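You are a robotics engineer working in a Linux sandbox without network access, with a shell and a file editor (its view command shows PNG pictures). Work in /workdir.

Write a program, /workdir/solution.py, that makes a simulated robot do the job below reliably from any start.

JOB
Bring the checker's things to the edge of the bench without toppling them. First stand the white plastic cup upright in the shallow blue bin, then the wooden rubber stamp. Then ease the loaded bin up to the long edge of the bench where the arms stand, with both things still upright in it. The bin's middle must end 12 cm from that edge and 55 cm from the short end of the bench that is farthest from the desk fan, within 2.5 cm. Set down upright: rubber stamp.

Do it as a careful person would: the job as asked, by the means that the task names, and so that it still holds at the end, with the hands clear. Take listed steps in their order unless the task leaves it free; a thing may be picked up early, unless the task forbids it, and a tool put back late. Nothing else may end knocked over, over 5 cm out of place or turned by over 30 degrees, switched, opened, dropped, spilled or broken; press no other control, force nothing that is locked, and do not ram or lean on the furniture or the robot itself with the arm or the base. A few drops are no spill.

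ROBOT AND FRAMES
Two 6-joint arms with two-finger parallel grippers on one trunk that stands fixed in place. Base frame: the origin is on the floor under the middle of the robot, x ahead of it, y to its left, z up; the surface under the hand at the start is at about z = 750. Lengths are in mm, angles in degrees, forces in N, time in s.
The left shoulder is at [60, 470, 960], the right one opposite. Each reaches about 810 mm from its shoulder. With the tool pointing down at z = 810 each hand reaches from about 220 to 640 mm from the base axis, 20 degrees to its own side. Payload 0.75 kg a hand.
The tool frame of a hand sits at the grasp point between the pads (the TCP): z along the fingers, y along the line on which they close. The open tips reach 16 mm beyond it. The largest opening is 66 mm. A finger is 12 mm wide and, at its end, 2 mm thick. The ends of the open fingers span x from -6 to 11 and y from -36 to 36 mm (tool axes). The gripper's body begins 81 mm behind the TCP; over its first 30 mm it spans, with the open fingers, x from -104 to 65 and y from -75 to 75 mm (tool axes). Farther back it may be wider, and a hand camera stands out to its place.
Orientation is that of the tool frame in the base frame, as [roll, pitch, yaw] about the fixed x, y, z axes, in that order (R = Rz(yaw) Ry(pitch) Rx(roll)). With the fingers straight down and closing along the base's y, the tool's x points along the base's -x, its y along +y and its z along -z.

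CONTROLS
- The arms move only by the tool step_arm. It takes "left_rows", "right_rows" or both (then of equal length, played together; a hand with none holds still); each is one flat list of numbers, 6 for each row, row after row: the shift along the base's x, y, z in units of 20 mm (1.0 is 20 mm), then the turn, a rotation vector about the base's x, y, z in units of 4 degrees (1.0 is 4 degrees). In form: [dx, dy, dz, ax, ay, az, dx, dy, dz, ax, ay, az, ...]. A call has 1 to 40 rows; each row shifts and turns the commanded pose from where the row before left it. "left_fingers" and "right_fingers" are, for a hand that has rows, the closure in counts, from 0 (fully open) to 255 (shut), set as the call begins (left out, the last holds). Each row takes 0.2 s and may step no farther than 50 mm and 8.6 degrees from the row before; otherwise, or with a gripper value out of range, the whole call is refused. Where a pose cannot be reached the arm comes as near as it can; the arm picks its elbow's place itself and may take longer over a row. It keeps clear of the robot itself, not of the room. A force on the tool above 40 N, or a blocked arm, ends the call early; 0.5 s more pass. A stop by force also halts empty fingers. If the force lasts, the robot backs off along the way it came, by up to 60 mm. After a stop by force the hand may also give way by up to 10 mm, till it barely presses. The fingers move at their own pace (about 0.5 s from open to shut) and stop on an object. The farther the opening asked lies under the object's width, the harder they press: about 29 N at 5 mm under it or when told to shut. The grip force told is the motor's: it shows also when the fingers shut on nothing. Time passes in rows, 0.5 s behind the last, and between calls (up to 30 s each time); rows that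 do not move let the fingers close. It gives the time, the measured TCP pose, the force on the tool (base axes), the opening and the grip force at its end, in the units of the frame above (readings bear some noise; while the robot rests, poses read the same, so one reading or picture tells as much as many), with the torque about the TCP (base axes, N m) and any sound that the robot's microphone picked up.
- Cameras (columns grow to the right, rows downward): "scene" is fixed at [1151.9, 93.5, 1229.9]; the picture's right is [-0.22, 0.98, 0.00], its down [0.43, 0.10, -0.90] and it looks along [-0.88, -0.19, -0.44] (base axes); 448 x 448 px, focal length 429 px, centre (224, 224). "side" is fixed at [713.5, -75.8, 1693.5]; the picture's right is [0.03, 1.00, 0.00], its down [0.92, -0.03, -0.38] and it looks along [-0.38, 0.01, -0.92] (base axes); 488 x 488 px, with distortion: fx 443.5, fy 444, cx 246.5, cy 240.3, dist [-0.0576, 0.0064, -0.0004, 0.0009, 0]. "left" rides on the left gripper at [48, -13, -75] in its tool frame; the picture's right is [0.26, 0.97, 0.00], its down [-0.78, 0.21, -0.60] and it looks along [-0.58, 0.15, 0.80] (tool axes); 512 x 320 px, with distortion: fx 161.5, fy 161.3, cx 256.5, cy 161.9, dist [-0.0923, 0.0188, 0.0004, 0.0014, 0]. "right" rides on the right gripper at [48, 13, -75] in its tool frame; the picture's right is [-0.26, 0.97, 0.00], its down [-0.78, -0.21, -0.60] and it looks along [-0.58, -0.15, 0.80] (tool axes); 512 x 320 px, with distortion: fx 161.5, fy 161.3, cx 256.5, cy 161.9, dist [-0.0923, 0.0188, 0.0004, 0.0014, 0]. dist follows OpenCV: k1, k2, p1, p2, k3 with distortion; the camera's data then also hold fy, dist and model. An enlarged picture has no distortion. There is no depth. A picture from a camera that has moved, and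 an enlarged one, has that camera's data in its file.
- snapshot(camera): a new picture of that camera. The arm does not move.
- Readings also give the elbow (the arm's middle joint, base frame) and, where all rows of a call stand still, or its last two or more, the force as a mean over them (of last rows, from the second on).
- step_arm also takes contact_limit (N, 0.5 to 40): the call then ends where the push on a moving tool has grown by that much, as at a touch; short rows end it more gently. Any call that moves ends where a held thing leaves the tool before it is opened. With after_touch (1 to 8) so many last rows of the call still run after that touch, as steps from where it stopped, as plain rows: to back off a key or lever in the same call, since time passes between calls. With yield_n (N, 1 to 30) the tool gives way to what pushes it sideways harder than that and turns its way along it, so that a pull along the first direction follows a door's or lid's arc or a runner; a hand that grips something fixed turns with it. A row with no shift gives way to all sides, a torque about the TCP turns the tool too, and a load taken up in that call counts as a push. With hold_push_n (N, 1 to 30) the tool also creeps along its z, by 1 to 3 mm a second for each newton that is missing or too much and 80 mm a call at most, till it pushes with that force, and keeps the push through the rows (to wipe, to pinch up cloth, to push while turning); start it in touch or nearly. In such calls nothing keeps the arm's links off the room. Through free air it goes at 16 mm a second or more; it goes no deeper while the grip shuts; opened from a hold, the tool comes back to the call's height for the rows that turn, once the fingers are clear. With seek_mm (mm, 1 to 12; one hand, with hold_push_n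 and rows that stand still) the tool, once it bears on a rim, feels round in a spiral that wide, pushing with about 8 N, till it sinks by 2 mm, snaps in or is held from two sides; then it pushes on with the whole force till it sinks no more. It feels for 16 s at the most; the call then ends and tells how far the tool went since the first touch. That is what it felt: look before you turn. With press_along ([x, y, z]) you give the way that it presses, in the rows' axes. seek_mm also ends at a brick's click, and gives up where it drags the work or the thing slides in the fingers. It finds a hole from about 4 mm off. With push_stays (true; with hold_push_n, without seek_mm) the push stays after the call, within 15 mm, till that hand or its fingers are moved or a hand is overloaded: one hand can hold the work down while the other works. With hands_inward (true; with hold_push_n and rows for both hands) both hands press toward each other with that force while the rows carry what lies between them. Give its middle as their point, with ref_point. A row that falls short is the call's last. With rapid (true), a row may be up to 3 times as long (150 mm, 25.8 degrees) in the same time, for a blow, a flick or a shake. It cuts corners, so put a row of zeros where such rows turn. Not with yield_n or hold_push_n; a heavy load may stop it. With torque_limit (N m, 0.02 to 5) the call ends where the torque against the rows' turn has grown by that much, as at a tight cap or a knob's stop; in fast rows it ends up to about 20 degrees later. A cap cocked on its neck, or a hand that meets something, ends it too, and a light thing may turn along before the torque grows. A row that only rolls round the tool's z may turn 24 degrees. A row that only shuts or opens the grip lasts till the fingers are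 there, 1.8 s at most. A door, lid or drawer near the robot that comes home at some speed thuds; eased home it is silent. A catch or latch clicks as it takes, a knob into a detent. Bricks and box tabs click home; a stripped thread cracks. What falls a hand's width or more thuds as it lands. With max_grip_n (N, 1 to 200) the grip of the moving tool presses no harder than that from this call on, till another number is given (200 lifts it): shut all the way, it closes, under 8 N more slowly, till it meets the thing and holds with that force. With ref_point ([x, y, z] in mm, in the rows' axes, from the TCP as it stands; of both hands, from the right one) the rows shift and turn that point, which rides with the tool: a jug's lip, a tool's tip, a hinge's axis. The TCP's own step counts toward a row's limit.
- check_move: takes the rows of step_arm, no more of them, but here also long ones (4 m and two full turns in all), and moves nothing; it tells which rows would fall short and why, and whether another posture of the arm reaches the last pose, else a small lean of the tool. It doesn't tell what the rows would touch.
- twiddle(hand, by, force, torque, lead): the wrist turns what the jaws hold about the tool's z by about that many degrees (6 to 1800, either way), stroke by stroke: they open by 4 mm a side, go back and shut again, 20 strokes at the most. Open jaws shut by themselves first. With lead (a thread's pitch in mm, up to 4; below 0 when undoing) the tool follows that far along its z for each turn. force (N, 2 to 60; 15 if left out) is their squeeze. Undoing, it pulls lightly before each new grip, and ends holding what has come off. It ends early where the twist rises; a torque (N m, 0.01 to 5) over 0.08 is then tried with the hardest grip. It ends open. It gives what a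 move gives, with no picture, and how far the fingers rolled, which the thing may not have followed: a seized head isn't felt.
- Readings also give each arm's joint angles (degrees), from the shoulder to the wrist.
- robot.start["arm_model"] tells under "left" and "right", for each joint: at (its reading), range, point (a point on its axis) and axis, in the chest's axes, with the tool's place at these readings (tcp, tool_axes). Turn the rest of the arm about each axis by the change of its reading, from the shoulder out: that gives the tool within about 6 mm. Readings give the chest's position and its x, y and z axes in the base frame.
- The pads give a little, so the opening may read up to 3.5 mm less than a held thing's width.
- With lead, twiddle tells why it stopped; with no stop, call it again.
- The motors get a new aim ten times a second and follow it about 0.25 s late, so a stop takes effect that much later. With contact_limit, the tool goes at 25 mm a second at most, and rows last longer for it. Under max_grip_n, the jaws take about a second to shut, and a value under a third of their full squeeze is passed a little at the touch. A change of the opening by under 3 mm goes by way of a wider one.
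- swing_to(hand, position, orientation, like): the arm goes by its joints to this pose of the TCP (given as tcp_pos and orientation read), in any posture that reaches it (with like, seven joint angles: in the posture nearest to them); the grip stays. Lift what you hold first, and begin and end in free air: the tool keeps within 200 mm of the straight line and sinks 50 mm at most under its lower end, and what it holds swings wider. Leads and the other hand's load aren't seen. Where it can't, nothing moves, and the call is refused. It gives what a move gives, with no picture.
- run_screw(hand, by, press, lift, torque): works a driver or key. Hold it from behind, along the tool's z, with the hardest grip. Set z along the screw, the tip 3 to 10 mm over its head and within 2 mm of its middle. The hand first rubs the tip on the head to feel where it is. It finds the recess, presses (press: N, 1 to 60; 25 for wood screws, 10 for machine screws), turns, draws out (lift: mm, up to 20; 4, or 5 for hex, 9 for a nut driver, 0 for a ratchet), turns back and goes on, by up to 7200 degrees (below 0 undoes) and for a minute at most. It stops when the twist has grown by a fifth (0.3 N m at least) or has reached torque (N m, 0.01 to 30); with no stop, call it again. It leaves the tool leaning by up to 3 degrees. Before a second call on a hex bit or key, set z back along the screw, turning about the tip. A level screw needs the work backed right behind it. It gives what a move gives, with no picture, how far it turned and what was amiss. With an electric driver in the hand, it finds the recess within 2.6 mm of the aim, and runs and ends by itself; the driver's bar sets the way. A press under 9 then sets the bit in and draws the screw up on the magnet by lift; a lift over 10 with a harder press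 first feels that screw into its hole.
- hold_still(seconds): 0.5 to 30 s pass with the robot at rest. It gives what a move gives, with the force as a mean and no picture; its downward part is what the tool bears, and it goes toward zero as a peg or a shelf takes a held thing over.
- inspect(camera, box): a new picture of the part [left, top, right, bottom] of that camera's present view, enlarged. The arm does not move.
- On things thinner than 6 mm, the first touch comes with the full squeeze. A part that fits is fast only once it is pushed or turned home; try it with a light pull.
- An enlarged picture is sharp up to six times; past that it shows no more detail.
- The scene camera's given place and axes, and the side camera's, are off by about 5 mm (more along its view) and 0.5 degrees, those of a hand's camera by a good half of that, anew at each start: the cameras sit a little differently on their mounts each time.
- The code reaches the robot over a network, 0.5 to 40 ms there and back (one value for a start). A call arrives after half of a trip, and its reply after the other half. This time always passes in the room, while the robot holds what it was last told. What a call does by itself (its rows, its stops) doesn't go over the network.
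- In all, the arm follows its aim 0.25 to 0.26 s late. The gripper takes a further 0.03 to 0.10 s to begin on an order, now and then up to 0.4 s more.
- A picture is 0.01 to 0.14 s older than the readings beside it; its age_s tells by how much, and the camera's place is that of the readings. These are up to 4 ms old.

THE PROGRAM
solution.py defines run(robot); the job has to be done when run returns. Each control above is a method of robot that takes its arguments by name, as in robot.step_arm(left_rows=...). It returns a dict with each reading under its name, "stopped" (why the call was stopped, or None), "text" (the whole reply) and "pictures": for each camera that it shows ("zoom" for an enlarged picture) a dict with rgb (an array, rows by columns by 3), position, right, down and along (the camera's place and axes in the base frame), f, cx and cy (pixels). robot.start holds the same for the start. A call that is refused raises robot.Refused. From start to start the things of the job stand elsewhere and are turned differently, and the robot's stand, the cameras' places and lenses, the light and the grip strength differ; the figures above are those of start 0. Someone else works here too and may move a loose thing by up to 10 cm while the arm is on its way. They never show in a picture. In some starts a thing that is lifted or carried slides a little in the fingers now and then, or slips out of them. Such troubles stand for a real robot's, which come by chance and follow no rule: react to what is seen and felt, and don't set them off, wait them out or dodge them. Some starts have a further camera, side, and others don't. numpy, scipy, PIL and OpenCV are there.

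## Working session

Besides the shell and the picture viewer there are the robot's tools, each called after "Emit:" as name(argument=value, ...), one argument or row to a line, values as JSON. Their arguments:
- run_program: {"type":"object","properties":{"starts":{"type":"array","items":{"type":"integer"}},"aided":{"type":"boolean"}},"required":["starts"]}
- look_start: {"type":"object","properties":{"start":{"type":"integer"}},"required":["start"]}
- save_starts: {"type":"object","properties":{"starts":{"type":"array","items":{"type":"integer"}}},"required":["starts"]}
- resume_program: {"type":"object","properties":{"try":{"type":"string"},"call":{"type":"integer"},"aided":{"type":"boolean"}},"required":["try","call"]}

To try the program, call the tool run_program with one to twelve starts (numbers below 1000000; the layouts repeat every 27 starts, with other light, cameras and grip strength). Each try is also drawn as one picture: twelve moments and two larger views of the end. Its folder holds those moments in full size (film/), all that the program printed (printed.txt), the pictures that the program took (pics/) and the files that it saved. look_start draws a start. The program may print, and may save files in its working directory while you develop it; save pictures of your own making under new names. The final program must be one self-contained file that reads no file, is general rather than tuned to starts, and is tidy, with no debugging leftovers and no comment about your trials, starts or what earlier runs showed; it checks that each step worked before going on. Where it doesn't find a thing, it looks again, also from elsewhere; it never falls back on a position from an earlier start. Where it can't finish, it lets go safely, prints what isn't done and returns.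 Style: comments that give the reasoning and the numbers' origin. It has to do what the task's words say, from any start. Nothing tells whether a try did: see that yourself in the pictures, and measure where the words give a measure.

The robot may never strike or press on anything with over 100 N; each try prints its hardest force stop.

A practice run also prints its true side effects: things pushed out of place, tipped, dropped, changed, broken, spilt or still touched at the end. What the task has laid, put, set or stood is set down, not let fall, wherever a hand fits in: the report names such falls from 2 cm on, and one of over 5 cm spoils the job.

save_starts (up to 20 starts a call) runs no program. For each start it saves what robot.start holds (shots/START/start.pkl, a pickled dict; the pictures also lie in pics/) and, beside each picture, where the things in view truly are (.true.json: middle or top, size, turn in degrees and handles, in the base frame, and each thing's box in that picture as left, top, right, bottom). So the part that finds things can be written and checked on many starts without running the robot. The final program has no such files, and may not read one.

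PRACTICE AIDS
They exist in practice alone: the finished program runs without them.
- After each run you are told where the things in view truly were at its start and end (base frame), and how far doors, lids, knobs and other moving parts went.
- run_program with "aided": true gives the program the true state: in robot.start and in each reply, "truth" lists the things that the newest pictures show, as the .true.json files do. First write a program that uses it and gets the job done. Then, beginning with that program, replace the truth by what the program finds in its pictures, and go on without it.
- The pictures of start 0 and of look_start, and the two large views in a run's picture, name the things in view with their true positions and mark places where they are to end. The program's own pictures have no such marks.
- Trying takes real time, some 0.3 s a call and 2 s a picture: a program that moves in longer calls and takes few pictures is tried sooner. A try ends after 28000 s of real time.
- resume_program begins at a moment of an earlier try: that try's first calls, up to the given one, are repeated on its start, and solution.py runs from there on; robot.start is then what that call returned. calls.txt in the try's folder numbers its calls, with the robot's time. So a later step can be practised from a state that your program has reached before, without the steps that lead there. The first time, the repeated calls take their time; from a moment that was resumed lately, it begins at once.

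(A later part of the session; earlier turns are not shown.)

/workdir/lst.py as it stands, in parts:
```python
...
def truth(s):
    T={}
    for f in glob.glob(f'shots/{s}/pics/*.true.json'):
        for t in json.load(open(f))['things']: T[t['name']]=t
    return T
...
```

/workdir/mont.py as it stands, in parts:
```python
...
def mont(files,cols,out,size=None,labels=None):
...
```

```bash
cd /workdir; ls -R runs/004_start0; cat runs/004_start0/calls.txt; grep -v -E 'chest|elbow|right_|torque' runs/004_start0/printed.txt | cut -c1-900 | head -130
```

```text
runs/004_start0:
calls.txt
film
film.png
log.pkl
pics
printed.txt
solution.py

runs/004_start0/film:
00_0s.png
01_0s.png
02_0s.png
03_7s.png
04_7s.png
05_7s.png
06_7s.png
07_7s.png
08_7s.png
09_10s.png
10_10s.png
11_10s.png

runs/004_start0/pics:
000_left.json
000_left.png
000_right.json
000_right.png
000_scene.json
000_scene.png
000_side.json
000_side.png
006_left.json
006_left.png
007_zoom.json
007_zoom.png
008_zoom.json
008_zoom.png
011_right.json
011_right.png
1 1.3 s step_arm
2 2.2 s step_arm
3 3.2 s step_arm
4 4.7 s step_arm
5 4.7 s check_move
6 4.7 s snapshot
7 4.7 s inspect
8 4.7 s inspect
9 6.6 s swing_to
10 6.6 s snapshot
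11 7.6 s hold_still
12 8.7 s step_arm
13 9.7 s step_arm
/workdir/runs/004_start0 2 ['Refused', '_answer', '_n', 'start']
== step_arm {'left_rows': 4} real 1.06 []
t: 1.3
left_tcp_pos: [334.2, 114.9, 1071.8]
left_orientation: [179.7, -0.4, -180.0]
left_wrist_force: [-10.8, 14.1, -8.0]
left_finger_gap: 66.0
left_finger_force: 0.1
left_joint angles: [52.2, 19.1, 0.0, 61.9, 0.2, 99.6, 52.2]
left joints allow a turn about the tool's z of: [220.0, -120.0]
== step_arm {'left_rows': 2} real 0.77 []
t: 2.2
left_tcp_pos: [334.3, 114.9, 1072.4]
left_orientation: [179.7, -0.4, -180.0]
left_wrist_force: [-10.5, 15.7, -8.8]
left_mean force: [-10.71, 15.62, -9.49]
left_finger_gap: 66.0
left_finger_force: 0.1
left_joint angles: [52.3, 19.1, 0.0, 61.7, 0.2, 99.8, 52.2]
left joints allow a turn about the tool's z of: [220.0, -120.0]
== step_arm {'left_rows': 2} real 0.47 []
t: 3.2
left_tcp_pos: [334.3, 114.8, 1072.5]
left_orientation: [179.7, -0.4, -180.0]
left_wrist_force: [-9.9, 14.4, -8.6]
left_mean force: [-10.39, 14.36, -8.87]
left_finger_gap: 66.0
left_finger_force: 0.0
left_joint angles: [52.3, 19.1, 0.0, 61.6, 0.2, 99.8, 52.2]
left joints allow a turn about the tool's z of: [220.0, -120.0]
t: 4.7
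left_tcp_pos: [336.5, 312.4, 1067.6]
left_orientation: [179.3, -1.3, 179.9]
left_wrist_force: [10.6, -6.5, 4.1]
left_finger_gap: 66.0
left_finger_force: 0.0
left_joint angles: [29.6, -6.8, 0.0, 96.4, 0.1, 91.9, 29.5]
left joints allow a turn about the tool's z of: [200.0, -140.0]
right joints allow a turn about the tool's z of: [140.0, -200.0]
== check_move {'left_rows': 1} real 0.12 []
left hand would fall short: row 1 (row 1: the arm is stretched; short by 181.0 mm and 0.0 degrees; no clear posture reaches the last pose from here)
{'stopped': None, 'text': 'left hand would fall short: row 1 (row 1: the arm is stretched; short by 181.0 mm and 0.0 degrees; no clear posture reaches the last pose from here)', 'left hand would fall short': 'row 1 (row 1: the arm is stretched; short by 181.0 mm and 0.0 degrees; no clear posture reaches the last pose from here)', 'pictures': {}}
== snapshot {'camera': 'left'} real 0.59 ['left']
taken
== inspect {'camera': 'left', 'box': [128, 0, 384, 160]} real 0.45 ['zoom']
1.77 times; it has an f, cx and cy of its own
{'position': array([ 288.8,  299.5, 1143.9]), 'right': array([-0.2531,  0.9673,  0.0168]), 'down': array([0.7891, 0.1964, 0.582 ]), 'along': array([ 0.5597,  0.1605, -0.8131]), 'f': 285.2, 'cx': 258.7, 'cy': 323.3, 'age_s': 0.03, 'rgb': (320, 512, 3)}
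== inspect {'camera': 'scene', 'box': [0, 200, 448, 448]} real 0.28 ['zoom']
1.00 times; it has an f, cx and cy of its own
{'position': array([1151.9,   93.5, 1229.9]), 'right': array([-0.217 ,  0.9762,  0.    ]), 'down': array([ 0.4303,  0.0957, -0.8976]), 'along': array([-0.8762, -0.1948, -0.4408]), 'f': 429.1, 'cx': 224.0, 'cy': 224.0, 'age_s': 0.058, 'rgb': (448, 448, 3)}
== swing_to {'hand': 'right', 'position': [400, -600, 1100], 'orientation': [180, -40, 100]} real 1.19 []
t: 6.6
left_tcp_pos: [336.2, 313.9, 1067.1]
left_orientation: [179.3, -1.4, 180.0]
left_wrist_force: [10.5, -7.0, 4.4]
left_finger_gap: 66.0
left_finger_force: 0.0
left_joint angles: [29.4, -7.0, 0.0, 96.7, 0.1, 91.9, 29.4]
== snapshot {'camera': 'right'} real 0.67 ['right']
taken
== hold_still {'seconds': 0.5} real 0.67 []
t: 7.6
left_tcp_pos: [336.1, 314.0, 1067.0]
left_orientation: [179.3, -1.4, 180.0]
left_wrist_force: [9.6, -6.2, 4.5]
left_mean force: [10.44, -7.22, 4.83]
left_finger_gap: 66.0
left_finger_force: 0.0
left_joint angles: [29.4, -7.0, 0.0, 96.7, 0.1, 91.9, 29.4]
== step_arm {'left_rows': 1, 'left_fingers': 255} real 0.76 []
t: 8.7
left_tcp_pos: [336.4, 314.6, 1067.3]
left_orientation: [179.7, -1.3, -180.0]
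left_wrist_force: [10.0, -6.1, 4.2]
left_mean force: [9.62, -6.87, 4.28]
left_finger_gap: 0.0
left_finger_force: 22.9
left_joint angles: [29.1, -7.2, 0.0, 96.9, 0.4, 91.6, 29.0]
left joints allow a turn about the tool's z of: [200.0, -140.0]
== step_arm {'left_rows': 1, 'left_fingers': 128} real 0.7 []
t: 9.7
left_tcp_pos: [336.2, 314.7, 1067.3]
left_orientation: [179.7, -1.3, -180.0]
left_wrist_force: [6.2, -2.1, -1.2]
left_mean force: [7.06, -3.59, 0.59]
left_finger_gap: 32.8
left_finger_force: 0.1
left_joint angles: [29.1, -7.2, 0.0, 96.9, 0.4, 91.7, 29.0]
left joints allow a turn about the tool's z of: [200.0, -140.0]
```

View /workdir/runs/004_start0/film.png

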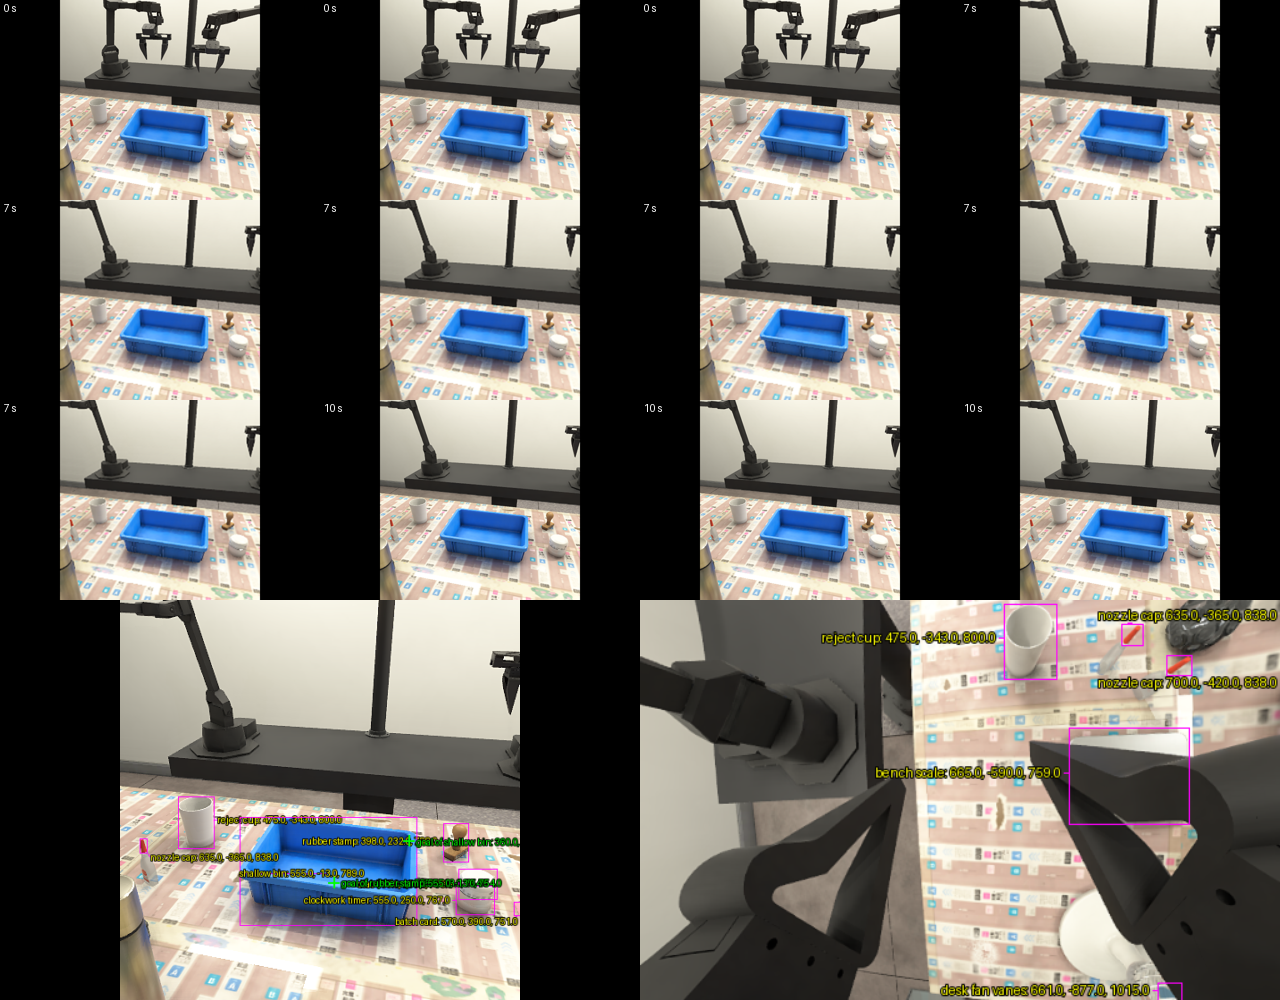

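```bash
cd /workdir; cat > geo.py <<'E'
import numpy as np, cv2, pickle
from scipy.spatial.transform import Rotation as Rot
def camR(p):
    R=np.array([p['right'],p['down'],p['along']],float).T
    u,_,v=np.linalg.svd(R); return u@v
def Kd(p):
    K=np.array([[p['f'],0,p['cx']-0.5],[0,p.get('fy',p['f']),p['cy']-0.5],[0,0,1.]])
    return K,np.array(p.get('dist',[0]*5),float)
def project(p,X,R=None,C=None):
    R=camR(p) if R is None else R; C=np.array(p['position']) if C is None else C
    K,d=Kd(p)
    c=(X-C)@R; z=np.maximum(c[...,2],1e-3); x=c[...,0]/z;y=c[...,1]/z
    r2=x*x+y*y; g=1+d[0]*r2+d[1]*r2**2+d[4]*r2**3
    u=x*g+2*d[2]*x*y+d[3]*(r2+2*x*x); v=y*g+d[2]*(r2+2*y*y)+2*d[3]*x*y
    uv=np.stack([K[0,0]*u+K[0,2],K[1,1]*v+K[1,2]],-1)
    uv[c[...,2]<1]=-1e4
    return np.clip(uv,-1e4,1e4)
def ortho(p,x0,x1,y0,y1,res,z=750,R=None,C=None,img=None):
    xs=np.arange(x0,x1,res);ys=np.arange(y0,y1,res)
    X=np.stack(list(np.meshgrid(xs,ys,indexing='ij'))+[np.full((len(xs),len(ys)),z)],-1).astype(float)
    uv=project(p,X,R,C).astype(np.float32)
    img=p['rgb'] if img is None else img
    h,w=img.shape[:2]
    m=(uv[...,0]>=0)&(uv[...,0]<=w-1)&(uv[...,1]>=0)&(uv[...,1]<=h-1)
    return cv2.remap(np.ascontiguousarray(img),uv[...,0],uv[...,1],cv2.INTER_CUBIC),m
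def start(s): return pickle.load(open(f'shots/{s}/start.pkl','rb'))
E
python3 -c "
from geo import *; from lst import truth; from mont import mont
ims=[]
for s,c in [(0,'side'),(2,'side'),(5,'side'),(2,'left'),(2,'right'),(6,'scene')]:
    d=start(s);b=truth(s)['bare bench strip']['top'];dx,dy=b[0]-370,b[1]+100
    o,m=ortho(d['pictures'][c],150+dx,900+dx,-800+dy,800+dy,1.6)
    o=o[...,::-1].copy()
    cv2.line(o,(0,int(90/1.6)),(1000,int(90/1.6)),(0,0,255));cv2.line(o,(int(1480/1.6),0),(int(1480/1.6),1000),(0,0,255))
    ims.append(o)
mont(ims,2,'v/a.png')
"
```

```text
(no output)
```

View /workdir/v/a.png

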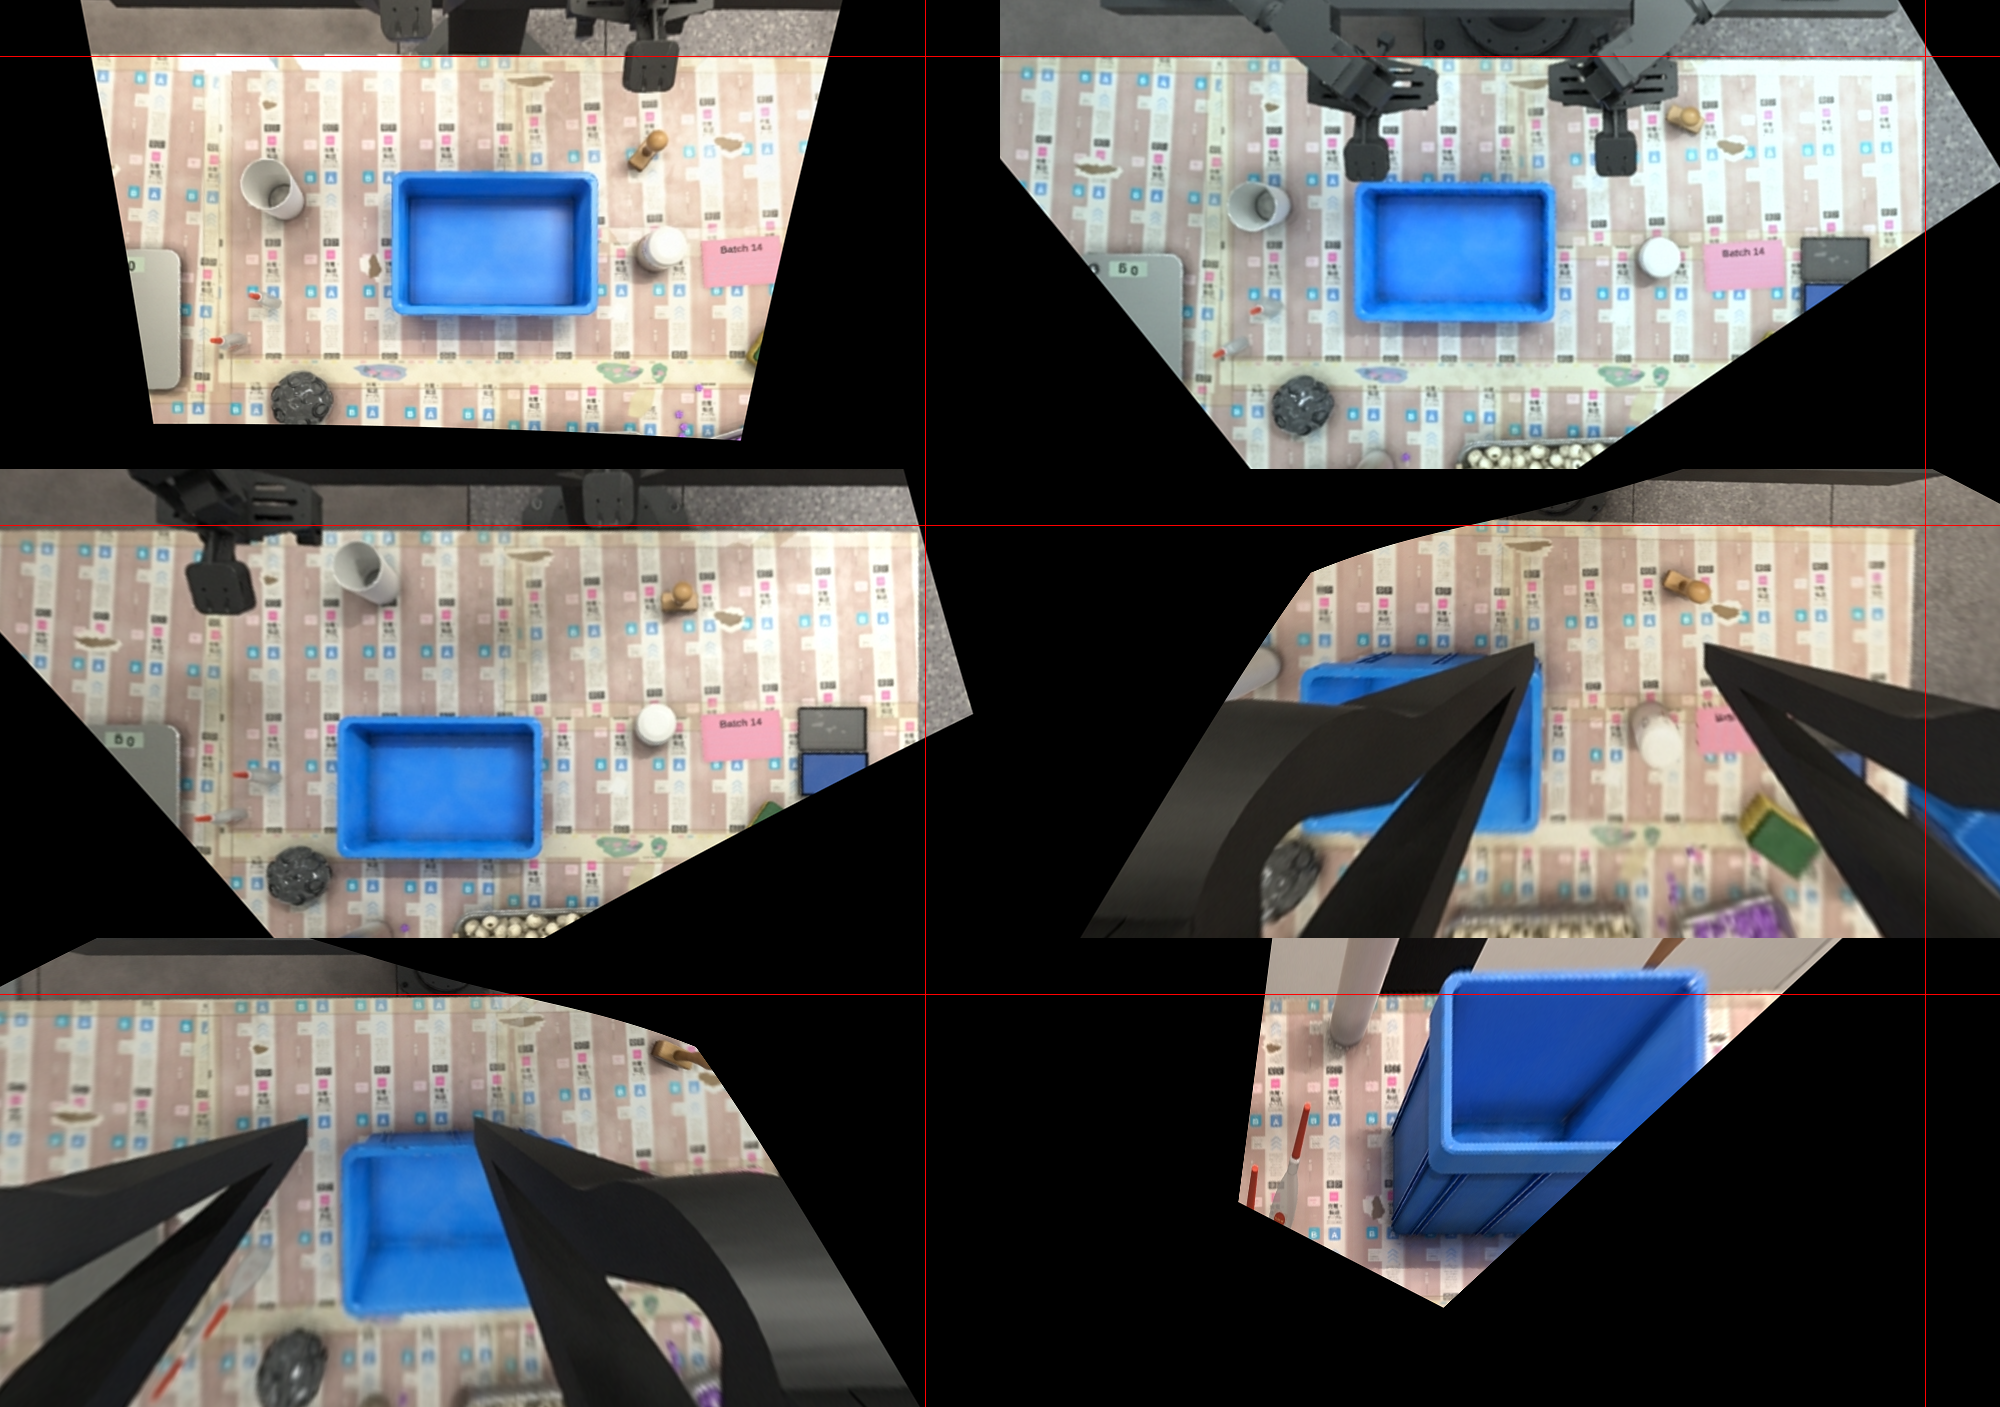

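```bash
cd /workdir; cat > solution.py <<'E'
import numpy as np, pickle, time, os
from scipy.spatial.transform import Rotation as Rot
def ori(yaw=0,tilt=0,az=None):
    R=Rot.from_euler('z',yaw,degrees=True)*Rot.from_euler('xyz',[180,0,180],degrees=True)
    az=yaw if az is None else az
    a=np.radians(az)
    return Rot.from_rotvec(np.radians(tilt)*np.array([np.sin(a),-np.cos(a),0]))*R
def run(robot):
    log=[('start',{},robot.start)]
    S=dict(robot.start)
    def call(name,**k):
        r=getattr(robot,name)(**k); S.update({a:b for a,b in r.items() if a!='pictures'}); log.append((name,k,dict(S,pictures=r['pictures'])))
        return r
    def go(**T):
        D={}
        for h,(p,R) in T.items():
            D[h]=(np.array(p)-S[h+'_tcp_pos'],(R*Rot.from_euler('xyz',S[h+'_orientation'],degrees=True).inv()).as_rotvec(degrees=True))
        n=int(max(max(np.linalg.norm(d)/35,np.linalg.norm(a)/7) for d,a in D.values()))+1
        r=call('step_arm',**{h+'_rows':list(np.r_[d/20/n,a/4/n])*n+[0]*12 for h,(d,a) in D.items()})
        for h,(p,R) in T.items(): print(h,np.round(p),np.round(np.array(S[h+'_tcp_pos'])-p,1),np.round((R*Rot.from_euler('xyz',S[h+'_orientation'],degrees=True).inv()).as_rotvec(degrees=True),1),S[h+'_joint angles'],r['stopped'])
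    def snap(*cs):
        for c in cs: call('snapshot',camera=c)
    T={t['name']:t for t in robot.start['truth']} if isinstance(robot.start['truth'],list) else robot.start['truth']
    print(list(T))
    for l,r,yl,t in [((330,200,1080),(330,-200,1080),0,0),((480,200,1080),(480,-200,1080),0,0),((480,450,1080),(480,-450,1080),0,0),((300,560,1080),(300,-560,1080),0,0),((400,450,1080),(400,-450,1080),80,30)]:
        go(left=(l,ori(yl,t)),right=(r,ori(-yl,t))); snap('left','right')
        if l[1]==560: snap('scene','side')
    cup=np.array(T['reject cup']['centre']);st=np.array(T['rubber stamp']['centre']);b=np.array(T['shallow bin']['centre'])
    for dz,y in [(200,0),(110,0),(110,-40)]:
        go(left=(st+[0,0,dz-20],ori(y)),right=(cup+[0,0,dz],ori(-y))); snap('left','right')
        for c in('left','right'): call('inspect',camera=c,box=[160,30,352,150])
    for c in ('scene','side'):
      p=robot.start['pictures'][c]
      for X,w in((cup,70),(st,55),(b,200),(b+[100,140,20],60)):
        d=X-p['position'];z=d@p['along'];u=p['cx']+p['f']*(d@p['right'])/z;v=p['cy']+p['f']*(d@p['down'])/z;k=w*p['f']/z
        try: call('inspect',camera=c,box=[int(max(0,u-k)),int(max(0,v-k)),int(min(448,u+k)),int(min(448,v+k))])
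        except robot.Refused as e: print(e)
    go(left=((330,400,1050),ori()),right=((400,-200,1050),ori()))
    for y in (0,45):
        go(right=(b+[-100,-40,130],ori(y))); snap('right')
    call('step_arm',right_rows=[0]*6,right_fingers=255); snap('right')
    pickle.dump(log,open('log.pkl','wb'))
E
```

```text
(no output)
```

Emit:
run_program(
  starts=[0,6,15,19],
  aided=true,
)

```text
start 0: the program ran to its end; ended at 28 s after 47 calls; force stops 0; side effects: none; picture: runs/005_start0/film.png
truly, at the start (base frame, mm): reject cup middle [475.0, -343.0, 800.0], turned 58.0 degrees; shallow blue bin top [555.0, -13.0, 754.0], turned 180.0 degrees; rubber stamp middle [398.0, 232.0, 788.0], turned 142.0 degrees; shallow bin middle [555.0, -13.0, 789.0], turned 180.0 degrees; bare bench strip top [370.0, -100.0, 750.0], turned 90.0 degrees; dial middle [555.0, 250.0, 798.0], turned to 0.0 degrees (shut 0.0, open 355.0); clockwork timer middle [555.0, 250.0, 767.0], turned -110.0 degrees; batch card middle [570.0, 390.0, 751.0], turned 94.0 degrees; nozzle cap middle [635.0, -365.0, 838.0], turned 65.0 degrees
truly, at the end (base frame, mm): reject cup middle [475.0, -343.0, 800.0], turned 58.0 degrees; shallow blue bin top [555.0, -13.0, 754.0], turned 180.0 degrees; rubber stamp middle [398.0, 232.0, 788.0], turned 142.0 degrees; shallow bin middle [555.0, -13.0, 789.0], turned 180.0 degrees; bare bench strip top [370.0, -100.0, 750.0], turned 90.0 degrees; dial middle [555.0, 250.0, 798.0], turned to 0.0 degrees (shut 0.0, open 355.0); clockwork timer middle [555.0, 250.0, 767.0], turned -110.0 degrees; batch card middle [570.0, 390.0, 751.0], turned 94.0 degrees; nozzle cap middle [635.0, -365.0, 838.0], turned 65.0 degrees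; fresh glue bottle middle [635.0, -365.0, 798.0], turned 65.0 degrees; ink pad middle [595.0, 535.0, 758.0], turned 90.0 degrees; plain toy head middle [865.0, -7.0, 781.0], turned -90.0 degrees; plain toy head middle [862.0, 61.0, 783.0], turned -106.0 degrees
truly, parts that move: dial turns from 0 (shut) to 355 (open) degrees: 0 at the start, 0 to 0 on the way, 0 at the end; bench scale tare button slides from 0 (shut) to 2 (open) mm: -0 at the start, -0 to -0 on the way, -0 at the end
['reject cup', 'shallow blue bin', 'rubber stamp', 'shallow bin', 'bare bench strip', 'dial', 'clockwork timer', 'batch card', 'nozzle cap']
left [ 330  200 1080] [ 2.2 -6.6 -4.1] [-0.3 -0.5  0. ] [45.4, 6.1, 0.0, 79.4, 0.2, 95.1, 45.3] None
right [ 330 -200 1080] [ 2.5  4.2 -4.9] [ 0.5 -0.8 -0.1] [45.1, 6.1, 0.0, 79.6, 0.2, 95.3, 44.9] None
left [ 480  200 1080] [-2.7  4.3  5.1] [0.7 0.4 0.1] [32.3, 32.2, 0.0, 37.7, 0.5, 109.4, 32.4] None
right [ 480 -200 1080] [-2.1 -1.5  9.4] [-1.2  1.3 -0. ] [32.6, 32.3, 0.0, 36.7, 0.4, 109.3, 32.7] None
left [ 480  450 1080] [ 4.8 -1.4 -8.8] [ 0.5 -1.3 -0.2] [2.6, 14.3, 0.0, 68.9, 0.5, 98.1, 2.9] None
right [ 480 -450 1080] [ -1.3  -1.5 -10.1] [-0.2 -2.   0.1] [2.4, 13.5, 0.0, 70.5, 0.3, 98.0, 2.5] None
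left [ 300  560 1080] [ 0.5  3.8 13. ] [0.4 1.  0.2] [-21.9, -19.3, 0.0, 103.5, 0.7, 95.0, -22.0] None
right [ 300 -560 1080] [ 5.5 -0.7  6.5] [-0.3  1.2  0.1] [-20.8, -18.9, 0.0, 104.5, 0.7, 93.4, -20.7] None
left [ 400  450 1080] [-6.5 -2.1 -1.9] [-1.2 -0.8 -0.4] [21.3, -3.2, 0.0, 95.8, -30.2, 94.5, 100.8] None
right [ 400 -450 1080] [-5.4 -0.9  2.9] [ 1.  -0.9 -0.2] [20.6, -3.4, 0.0, 95.1, -30.2, 94.8, 99.3] None
left [398. 232. 968.] [-1.4  4.4  1. ] [ 0.1 -0.5 -0.5] [34.5, 11.9, 0.0, 92.1, 0.4, 76.4, 34.9] None
right [ 475. -343. 1000.] [1.3 0.2 0.1] [-0.4 -0.5  0.6] [16.8, 15.7, 0.0, 80.5, 0.5, 84.2, 17.2] None
left [398. 232. 878.] [ 1.3 -3.9  3.2] [0.5 0.1 0.1] [35.3, 18.7, 0.0, 100.1, 0.4, 60.9, 35.0] None
right [ 475. -343.  910.] [ 0.3 -1.7  4.5] [-0.1  0.   0.2] [16.8, 19.1, 0.0, 92.3, 0.1, 68.5, 16.9] None
left [398. 232. 878.] [ 1.4  0.3 -0.9] [ 0.3 -0.1  0. ] [34.8, 18.8, 0.0, 100.8, 0.3, 60.4, -5.4] None
right [ 475. -343.  910.] [-0.9  0.  -3.9] [-0.1  0.2  0.1] [17.0, 19.5, 0.0, 93.5, 0.1, 66.9, -23.0] None
left [ 330  400 1050] [-1.4 -1.  -8. ] [-0.7 -1.2  0.4] [15.0, -14.3, 0.0, 108.9, -0.3, 86.9, 14.6] None
right [ 400 -200 1050] [ 2.5  2.  -6. ] [ 0.8 -0.4 -0.4] [38.6, 16.1, 0.0, 71.6, -0.3, 93.2, 38.1] None
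right [455. -53. 919.] [-2.2 -2.4  2. ] [ 0.2  0.2 -0.2] [46.6, 51.5, 0.0, 34.6, -0.2, 94.0, 46.3] None
right [455. -53. 919.] [-1.6  1.3 -0.9] [-0.5 -1.1  0.2] [46.4, 53.5, 0.0, 31.3, 1.1, 95.6, 1.6] None

start 6: the program ran to its end; ended at 28 s after 47 calls; force stops 0; side effects: none; picture: runs/005_start6/film.png
truly, at the start (base frame, mm): reject cup middle [295.0, -202.0, 800.0], turned 145.0 degrees; shallow blue bin top [534.0, 8.0, 754.0], turned 180.0 degrees; rubber stamp middle [306.0, 191.0, 788.0], turned -140.0 degrees; shallow bin middle [534.0, 8.0, 789.0], turned 180.0 degrees; bare bench strip top [370.0, -50.0, 750.0], turned 90.0 degrees; dial middle [555.0, 300.0, 798.0], turned to 0.0 degrees (shut 0.0, open 355.0); clockwork timer middle [555.0, 300.0, 767.0], turned -110.0 degrees; batch card middle [570.0, 440.0, 751.0], turned 94.0 degrees; nozzle cap middle [635.0, -315.0, 838.0], turned 65.0 degrees; fresh glue bottle middle [635.0, -315.0, 798.0], turned 65.0 degrees
truly, at the end (base frame, mm): reject cup middle [324.0, -122.0, 800.0], turned 145.0 degrees; shallow blue bin top [534.0, 8.0, 754.0], turned 180.0 degrees; rubber stamp middle [306.0, 191.0, 788.0], turned -140.0 degrees; shallow bin middle [534.0, 8.0, 789.0], turned 180.0 degrees; bare bench strip top [370.0, -50.0, 750.0], turned 90.0 degrees; dial middle [555.0, 300.0, 798.0], turned to 0.0 degrees (shut 0.0, open 355.0); nozzle cap middle [635.0, -315.0, 838.0], turned 65.0 degrees; clockwork timer middle [555.0, 300.0, 767.0], turned -110.0 degrees; fresh glue bottle middle [635.0, -315.0, 798.0], turned 65.0 degrees; batch card middle [570.0, 440.0, 751.0], turned 94.0 degrees; nozzle cap middle [700.0, -370.0, 838.0], turned 115.0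 degrees; ink pad middle [595.0, 585.0, 758.0], turned 90.0 degrees
truly, parts that move: dial turns from 0 (shut) to 355 (open) degrees: 0 at the start, 0 to 0 on the way, 0 at the end; bench scale tare button slides from 0 (shut) to 2 (open) mm: -0 at the start, -0 to -0 on the way, -0 at the end
['reject cup', 'shallow blue bin', 'rubber stamp', 'shallow bin', 'bare bench strip', 'dial', 'clockwork timer', 'batch card', 'nozzle cap', 'fresh glue bottle']
left [ 330  200 1080] [ 3.9 -1.1 -6.6] [-0.6 -0.4 -0.1] [44.8, 5.6, 0.0, 80.5, -0.1, 94.7, 44.8] None
right [ 330 -200 1080] [ 3.9  4.7 -4.2] [ 0.1 -0.3 -0.2] [45.0, 5.8, 0.0, 79.7, 0.2, 94.7, 44.8] None
left [ 480  200 1080] [-3.2 -0.7  8.3] [0.9 0.8 0. ] [32.9, 33.1, 0.0, 35.6, 0.4, 110.3, 33.0] None
right [ 480 -200 1080] [-4.1 -3.7  7. ] [-0.6  0.4  0.1] [32.5, 32.3, 0.0, 37.3, 0.3, 109.8, 32.7] None
left [ 480  450 1080] [ 3.7 -0.7 -8.9] [ 0.5 -1.6  0.2] [2.5, 14.3, 0.0, 69.1, 0.6, 98.2, 2.4] None
right [ 480 -450 1080] [  3.8   2.3 -10.4] [-0.4 -1.5  0.3] [2.8, 14.2, 0.0, 69.4, 0.5, 97.9, 3.0] None
left [ 300  560 1080] [ 0.7  2.2 11.3] [ 0.4  1.1 -0.1] [-21.6, -19.5, 0.0, 104.1, 0.8, 94.6, -21.4] None
right [ 300 -560 1080] [-0.1 -4.1 11.3] [-0.5  1.2 -0. ] [-22.1, -19.5, 0.0, 104.1, 0.9, 94.5, -22.1] None
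left [ 400  450 1080] [-5.8 -0.6  1.1] [-1.1 -0.9  0. ] [20.9, -3.3, 0.0, 95.3, -30.1, 94.8, 99.7] None
right [ 400 -450 1080] [-6.3  1.1  0.4] [ 1.  -1.  -0.3] [21.0, -3.4, 0.0, 95.5, -30.0, 94.6, 99.6] None
left [306. 191. 968.] [-0.7  4.5 -0.6] [-0.6 -0.3 -0.7] [48.3, 4.6, 0.0, 102.3, -0.2, 73.8, 49.1] None
right [ 295. -202. 1000.] [-0.5 -4.5 -0.3] [ 0.6 -0.5  1.2] [48.3, 0.4, 0.0, 101.2, 0.0, 79.2, 49.5] None
left [306. 191. 878.] [ 2.  -3.5  3.6] [0.8 0.1 0.1] [48.5, 11.8, 0.0, 110.4, 0.5, 57.1, 48.0] None
right [ 295. -202.  910.] [3.  3.9 4.1] [-0.8  0.4 -0.1] [48.7, 6.3, 0.0, 111.1, 0.3, 61.8, 48.4] None
left [306. 191. 878.] [-0.7 -0.2 -1. ] [ 0.2 -0.2 -0.1] [48.5, 12.0, 0.0, 111.3, 0.3, 56.7, 8.4] None
right [ 295. -202.  910.] [ 0.   1.  -0.9] [-0.4 -0.  -0.3] [48.7, 6.4, 0.0, 112.0, 0.3, 61.4, 8.2] None
left [ 330  400 1050] [ 0.5 -2.6 -8.6] [-0.6 -1.4  0.5] [15.2, -13.8, 0.0, 108.5, -0.2, 86.8, 14.6] None
right [ 400 -200 1050] [-3.4 -0.2 -4.3] [ 0.6 -0.6 -0.3] [38.7, 14.9, 0.0, 73.1, 0.0, 93.0, 38.4] None
right [434. -32. 919.] [ 2.4 -3.4 -3.5] [ 0.3 -0.2  0.2] [49.1, 53.9, 0.0, 31.0, -0.1, 95.5, 49.3] None
right [434. -32. 919.] [ 0.2  1.3 -0.4] [-0.4 -0.7  0.3] [49.3, 54.8, 0.0, 28.7, 0.9, 96.6, 4.6] None

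start 15: the program ran to its end; ended at 29 s after 47 calls; force stops 0; side effects: none; picture: runs/005_start15/film.png
truly, at the start (base frame, mm): reject cup middle [330.0, -405.0, 800.0], turned -108.0 degrees; shallow blue bin top [553.0, -59.0, 754.0], turned 180.0 degrees; rubber stamp middle [315.0, 99.0, 788.0], turned -61.0 degrees; shallow bin middle [553.0, -59.0, 789.0], turned 180.0 degrees; bare bench strip top [320.0, -100.0, 750.0], turned 90.0 degrees; nozzle cap middle [585.0, -365.0, 838.0], turned 65.0 degrees; fresh glue bottle middle [585.0, -365.0, 798.0], turned 65.0 degrees; nozzle cap middle [650.0, -420.0, 838.0], turned 115.0 degrees; fresh glue bottle middle [650.0, -420.0, 798.0], turned 115.0 degrees; dial middle [505.0, 250.0, 798.0], turned to 0.0 degrees (shut 0.0, open 355.0); clockwork timer middle [505.0, 250.0, 767.0], turned -110.0 degrees; tyre bag middle [743.0, -312.0, 775.0]; bench scale middle [615.0, -590.0, 759.0], turned -90.0 degrees; flask lid middle [843.0, -195.0, 947.0], turned 90.0 degrees; bench scale tare button middle [529.0, -645.0, 769.0], slid to -0.0 (shut 0.0, open 2.0); vacuum flask middle [843.0, -195.0, 850.0], turned 90.0 degrees
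truly, at the end (base frame, mm): reject cup middle [330.0, -405.0, 800.0], turned -108.0 degrees; shallow blue bin top [553.0, -59.0, 754.0], turned 180.0 degrees; rubber stamp middle [315.0, 99.0, 788.0], turned -61.0 degrees; shallow bin middle [553.0, -59.0, 789.0], turned 180.0 degrees; bare bench strip top [320.0, -100.0, 750.0], turned 90.0 degrees; nozzle cap middle [585.0, -365.0, 838.0], turned 65.0 degrees; fresh glue bottle middle [585.0, -365.0, 798.0], turned 65.0 degrees; dial middle [505.0, 250.0, 798.0], turned to 0.0 degrees (shut 0.0, open 355.0); batch card middle [520.0, 390.0, 751.0], turned 94.0 degrees; clockwork timer middle [505.0, 250.0, 767.0], turned -110.0 degrees; nozzle cap middle [650.0, -420.0, 838.0], turned 115.0 degrees; tyre bag middle [743.0, -312.0, 775.0]; ink pad middle [545.0, 535.0, 758.0], turned 90.0 degrees; fresh glue bottle middle [650.0, -420.0, 798.0], turned 115.0 degrees; plain toy head middle [815.0, -7.0, 781.0], turned -90.0 degrees; flask lid middle [843.0, -195.0, 947.0], turned 90.0 degrees
truly, parts that move: dial turns from 0 (shut) to 355 (open) degrees: 0 at the start, 0 to 0 on the way, 0 at the end; bench scale tare button slides from 0 (shut) to 2 (open) mm: -0 at the start, -0 to -0 on the way, -0 at the end
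['reject cup', 'shallow blue bin', 'rubber stamp', 'shallow bin', 'bare bench strip', 'nozzle cap', 'fresh glue bottle', 'dial', 'clockwork timer', 'tyre bag', 'bench scale', 'flask lid', 'bench scale tare button', 'vacuum flask']
left [ 330  200 1080] [ 2.8 -3.1 -5.1] [-0.6 -0.9  0.1] [44.9, 6.0, 0.0, 79.6, 0.3, 95.4, 44.7] None
right [ 330 -200 1080] [ 2.6 -0.2 -7.5] [ 1.3 -0.7  0.1] [44.9, 5.8, 0.0, 80.5, -0.3, 95.2, 45.0] None
left [ 480  200 1080] [-3.4  2.9  8.6] [ 0.9  0.9 -0.2] [32.6, 32.1, 0.0, 37.2, 0.3, 109.5, 32.8] None
right [ 480 -200 1080] [-1.7  0.5 10.8] [-1.3  1.3  0.1] [32.7, 32.9, 0.0, 35.3, 0.4, 109.9, 33.0] None
left [ 480  450 1080] [  4.6  -1.6 -11.4] [ 0.7 -1.5 -0. ] [2.5, 14.3, 0.0, 69.4, 0.8, 97.7, 2.6] None
right [ 480 -450 1080] [  4.1  -0.5 -10.5] [-0.3 -1.7  0. ] [2.4, 14.4, 0.0, 69.2, 0.4, 98.1, 2.4] None
left [ 300  560 1080] [-0.6  2.3 10.5] [ 0.3  1.2 -0.1] [-21.7, -19.8, 0.0, 104.5, 0.7, 94.4, -21.6] None
right [ 300 -560 1080] [-1.  -0.7 10.6] [-0.5  1.  -0.3] [-21.4, -19.8, 0.0, 104.5, 0.8, 94.6, -21.7] None
left [ 400  450 1080] [-6.4  0.1  2.1] [-1.2 -0.8  0.1] [20.9, -3.5, 0.0, 95.4, -30.3, 94.7, 99.6] None
right [ 400 -450 1080] [-5.   0.7  2.3] [ 1.1 -0.7  0.3] [20.9, -3.2, 0.0, 94.9, -30.2, 94.9, 100.1] None
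left [315.  99. 968.] [ 0.7  4.3 -0.9] [-0.4 -0.3 -0.5] [55.1, 19.1, 0.0, 81.9, 0.0, 79.6, 55.6] None
right [ 330. -405. 1000.] [3.8 0.4 0.2] [-0.3 -0.5  0.4] [13.2, -13.0, 0.0, 115.7, 0.4, 77.8, 13.5] None
left [315.  99. 878.] [ 1.8 -3.3  2.8] [0.7 0.2 0. ] [55.5, 24.8, 0.0, 90.3, 0.2, 64.3, 55.3] None
right [ 330. -405.  910.] [-2.3 -1.1  4.7] [-0.2  0.2  0.2] [13.3, -8.4, 0.0, 128.6, 0.2, 59.5, 13.4] None
left [315.  99. 878.] [ 0.3 -1.5  0.1] [ 0.1 -0.2 -0.1] [55.5, 25.1, 0.0, 90.4, 0.2, 64.7, 15.5] None
right [ 330. -405.  910.] [-2.1  0.3 -2.5] [-0.2 -0.2 -0. ] [13.5, -7.3, 0.0, 129.0, 0.3, 58.4, -26.7] None
463 is not a number from 0 to 448
left [ 330  400 1050] [-0.9 -1.9 -9.8] [-0.5 -1.9  0.5] [15.0, -13.7, 0.0, 108.7, 0.0, 87.1, 14.4] None
right [ 400 -200 1050] [ 1.8 -0.5 -3.6] [ 0.5  0.2 -0.3] [38.5, 15.2, 0.0, 72.4, -0.5, 92.6, 38.1] None
right [453. -99. 919.] [ 0.  -1.2 -1.9] [ 0.5 -0.3 -0.1] [43.3, 41.3, 0.0, 54.2, -0.1, 85.0, 43.1] None
right [453. -99. 919.] [-1.   1.5 -0.4] [-0.2 -0.6  0.4] [43.3, 41.5, 0.0, 53.6, 0.6, 85.3, -1.4] None

start 19: the program ran to its end; ended at 27 s after 47 calls; force stops 0; side effects: none; picture: runs/005_start19/film.png
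truly, at the start (base frame, mm): reject cup middle [304.0, -274.0, 800.0], turned 156.0 degrees; shallow blue bin top [550.0, -155.0, 754.0], turned -180.0 degrees; rubber stamp middle [433.0, 211.0, 788.0], turned 43.0 degrees; shallow bin middle [550.0, -155.0, 789.0], turned -180.0 degrees; bare bench strip top [370.0, -150.0, 750.0], turned 90.0 degrees; dial middle [555.0, 200.0, 798.0], turned to 0.0 degrees (shut 0.0, open 355.0); clockwork timer middle [555.0, 200.0, 767.0], turned -110.0 degrees; nozzle cap middle [635.0, -415.0, 838.0], turned 65.0 degrees; fresh glue bottle middle [635.0, -415.0, 798.0], turned 65.0 degrees; batch card middle [570.0, 340.0, 751.0], turned 94.0 degrees
truly, at the end (base frame, mm): reject cup middle [304.0, -274.0, 800.0], turned 156.0 degrees; shallow blue bin top [550.0, -155.0, 754.0], turned -180.0 degrees; rubber stamp middle [433.0, 211.0, 788.0], turned 43.0 degrees; shallow bin middle [550.0, -155.0, 789.0], turned -180.0 degrees; bare bench strip top [370.0, -150.0, 750.0], turned 90.0 degrees; nozzle cap middle [635.0, -415.0, 838.0], turned 65.0 degrees; fresh glue bottle middle [635.0, -415.0, 798.0], turned 65.0 degrees; batch card middle [570.0, 340.0, 751.0], turned 94.0 degrees; nozzle cap middle [700.0, -470.0, 838.0], turned 115.0 degrees; dial middle [555.0, 200.0, 798.0], turned to 0.0 degrees (shut 0.0, open 355.0); fresh glue bottle middle [700.0, -470.0, 798.0], turned 115.0 degrees; clockwork timer middle [555.0, 200.0, 767.0], turned -110.0 degrees; tyre bag middle [794.0, -361.0, 775.0]; ink pad middle [595.0, 485.0, 758.0], turned 90.0 degrees; flask lid middle [893.0, -245.0, 947.0], turned 90.0 degrees
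truly, parts that move: dial turns from 0 (shut) to 355 (open) degrees: 0 at the start, 0 to 0 on the way, 0 at the end; bench scale tare button slides from 0 (shut) to 2 (open) mm: -0 at the start, -0 to -0 on the way, -0 at the end
['reject cup', 'shallow blue bin', 'rubber stamp', 'shallow bin', 'bare bench strip', 'dial', 'clockwork timer', 'nozzle cap', 'fresh glue bottle', 'batch card']
left [ 330  200 1080] [ 2.3 -1.4 -3.8] [-0.4 -0.5  0.2] [44.9, 5.4, 0.0, 80.3, 0.1, 95.0, 44.7] None
right [ 330 -200 1080] [-1.2 -1.5  1.5] [0.1 0.1 0. ] [45.0, 4.1, 0.0, 80.8, -0.1, 95.0, 45.0] None
left [ 480  200 1080] [-5.   2.1  8.2] [0.6 0.6 0. ] [32.8, 32.3, 0.0, 37.1, 0.2, 109.9, 32.8] None
right [ 480 -200 1080] [ 0.4  3.5 -0.8] [-0.2  0.   0.1] [33.0, 35.0, 0.0, 34.1, 0.2, 110.8, 33.1] None
left [ 480  450 1080] [  6.8  -1.9 -10.3] [ 0.7 -1.4 -0.1] [2.6, 14.8, 0.0, 68.6, 0.7, 98.1, 2.8] None
right [ 480 -450 1080] [ 4.2 -2.4 -9.5] [-0.5 -1.8  0.1] [2.1, 14.5, 0.0, 68.9, 0.6, 98.4, 2.3] None
left [ 300  560 1080] [-2.7  3.8 11. ] [0.6 1.  0. ] [-22.3, -19.9, 0.0, 104.5, 0.9, 94.7, -22.3] None
right [ 300 -560 1080] [ 0.3 -1.4 10.2] [-0.4  1.4 -0.2] [-21.5, -19.8, 0.0, 104.5, 0.8, 94.1, -21.7] None
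left [ 400  450 1080] [-3.6 -2.8  1.3] [-1.1 -0.9 -0.3] [21.1, -2.7, 0.0, 94.5, -30.1, 95.0, 100.2] None
right [ 400 -450 1080] [-4.9  0.4  1.1] [ 1.  -1.   0.1] [20.8, -3.1, 0.0, 95.0, -30.1, 94.8, 99.7] None
left [433. 211. 968.] [-0.5  3.9 -1. ] [ 0.  -0.5 -0.5] [34.3, 19.8, 0.0, 80.8, 0.3, 79.8, 34.7] None
right [ 304. -274. 1000.] [1.4 0.2 4.9] [-0.8  0.4  0.8] [38.4, -7.9, 0.0, 109.6, 0.4, 77.6, 39.0] None
left [433. 211. 878.] [ 1.1 -2.9  4.4] [0.5 0.2 0. ] [34.9, 25.3, 0.0, 89.1, 0.3, 65.2, 34.6] None
right [ 304. -274.  910.] [0.7 1.1 0.4] [-0.1 -0.3 -0.2] [38.7, -0.8, 0.0, 120.9, 0.3, 60.1, 38.3] None
left [433. 211. 878.] [-0.6 -1.7 -1.1] [ 0.3 -0.1  0.3] [34.9, 25.6, 0.0, 89.8, 0.3, 64.6, -5.7] None
right [ 304. -274.  910.] [-0.5 -1.  -2.9] [ 0.3 -0.1 -0.2] [38.9, -0.7, 0.0, 121.6, -0.3, 59.5, -1.2] None
left [ 330  400 1050] [ 2.4 -1.  -7.1] [-0.5 -1.2  0.3] [14.7, -13.7, 0.0, 108.1, -0.2, 87.0, 14.4] None
right [ 400 -200 1050] [-1.3 -0.7 -4.1] [ 0.5 -0.2 -0.5] [38.6, 14.9, 0.0, 73.0, -0.3, 92.6, 38.1] None
right [ 450. -195.  919.] [1.2 0.8 4.2] [-0.2  0.4  0.6] [35.2, 26.6, 0.0, 78.6, 0.0, 74.4, 35.7] None
right [ 450. -195.  919.] [-0.7  0.2 -1.4] [-0.1 -0.4  0. ] [35.1, 27.1, 0.0, 78.9, 0.3, 74.3, -10.0] None
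```

```bash
cd /workdir; python3 -c "
import pickle; from mont import mont
L=pickle.load(open('runs/005_start0/log.pkl','rb'))
P=[(i,c,p) for i,(n,k,r) in enumerate(L) for c,p in r['pictures'].items() if n!='start']
print([(i,c) for i,c,p in P])
f=lambda a:[p['rgb'][...,::-1].copy() for i,c,p in a]
mont(f(P[:12]),3,'v/a.png',labels=[x[:2] for x in P[:12]])
mont(f(P[12:24]),3,'v/b.png',labels=[x[:2] for x in P[12:24]])
mont(f(P[24:]),4,'v/c.png',labels=[x[:2] for x in P[24:]])
"
```

```text
[(2, 'left'), (3, 'right'), (5, 'left'), (6, 'right'), (8, 'left'), (9, 'right'), (11, 'left'), (12, 'right'), (13, 'scene'), (14, 'side'), (16, 'left'), (17, 'right'), (19, 'left'), (20, 'right'), (21, 'zoom'), (22, 'zoom'), (24, 'left'), (25, 'right'), (26, 'zoom'), (27, 'zoom'), (29, 'left'), (30, 'right'), (31, 'zoom'), (32, 'zoom'), (33, 'zoom'), (34, 'zoom'), (35, 'zoom'), (36, 'zoom'), (37, 'zoom'), (38, 'zoom'), (39, 'zoom'), (40, 'zoom'), (43, 'right'), (45, 'right'), (47, 'right')]
```

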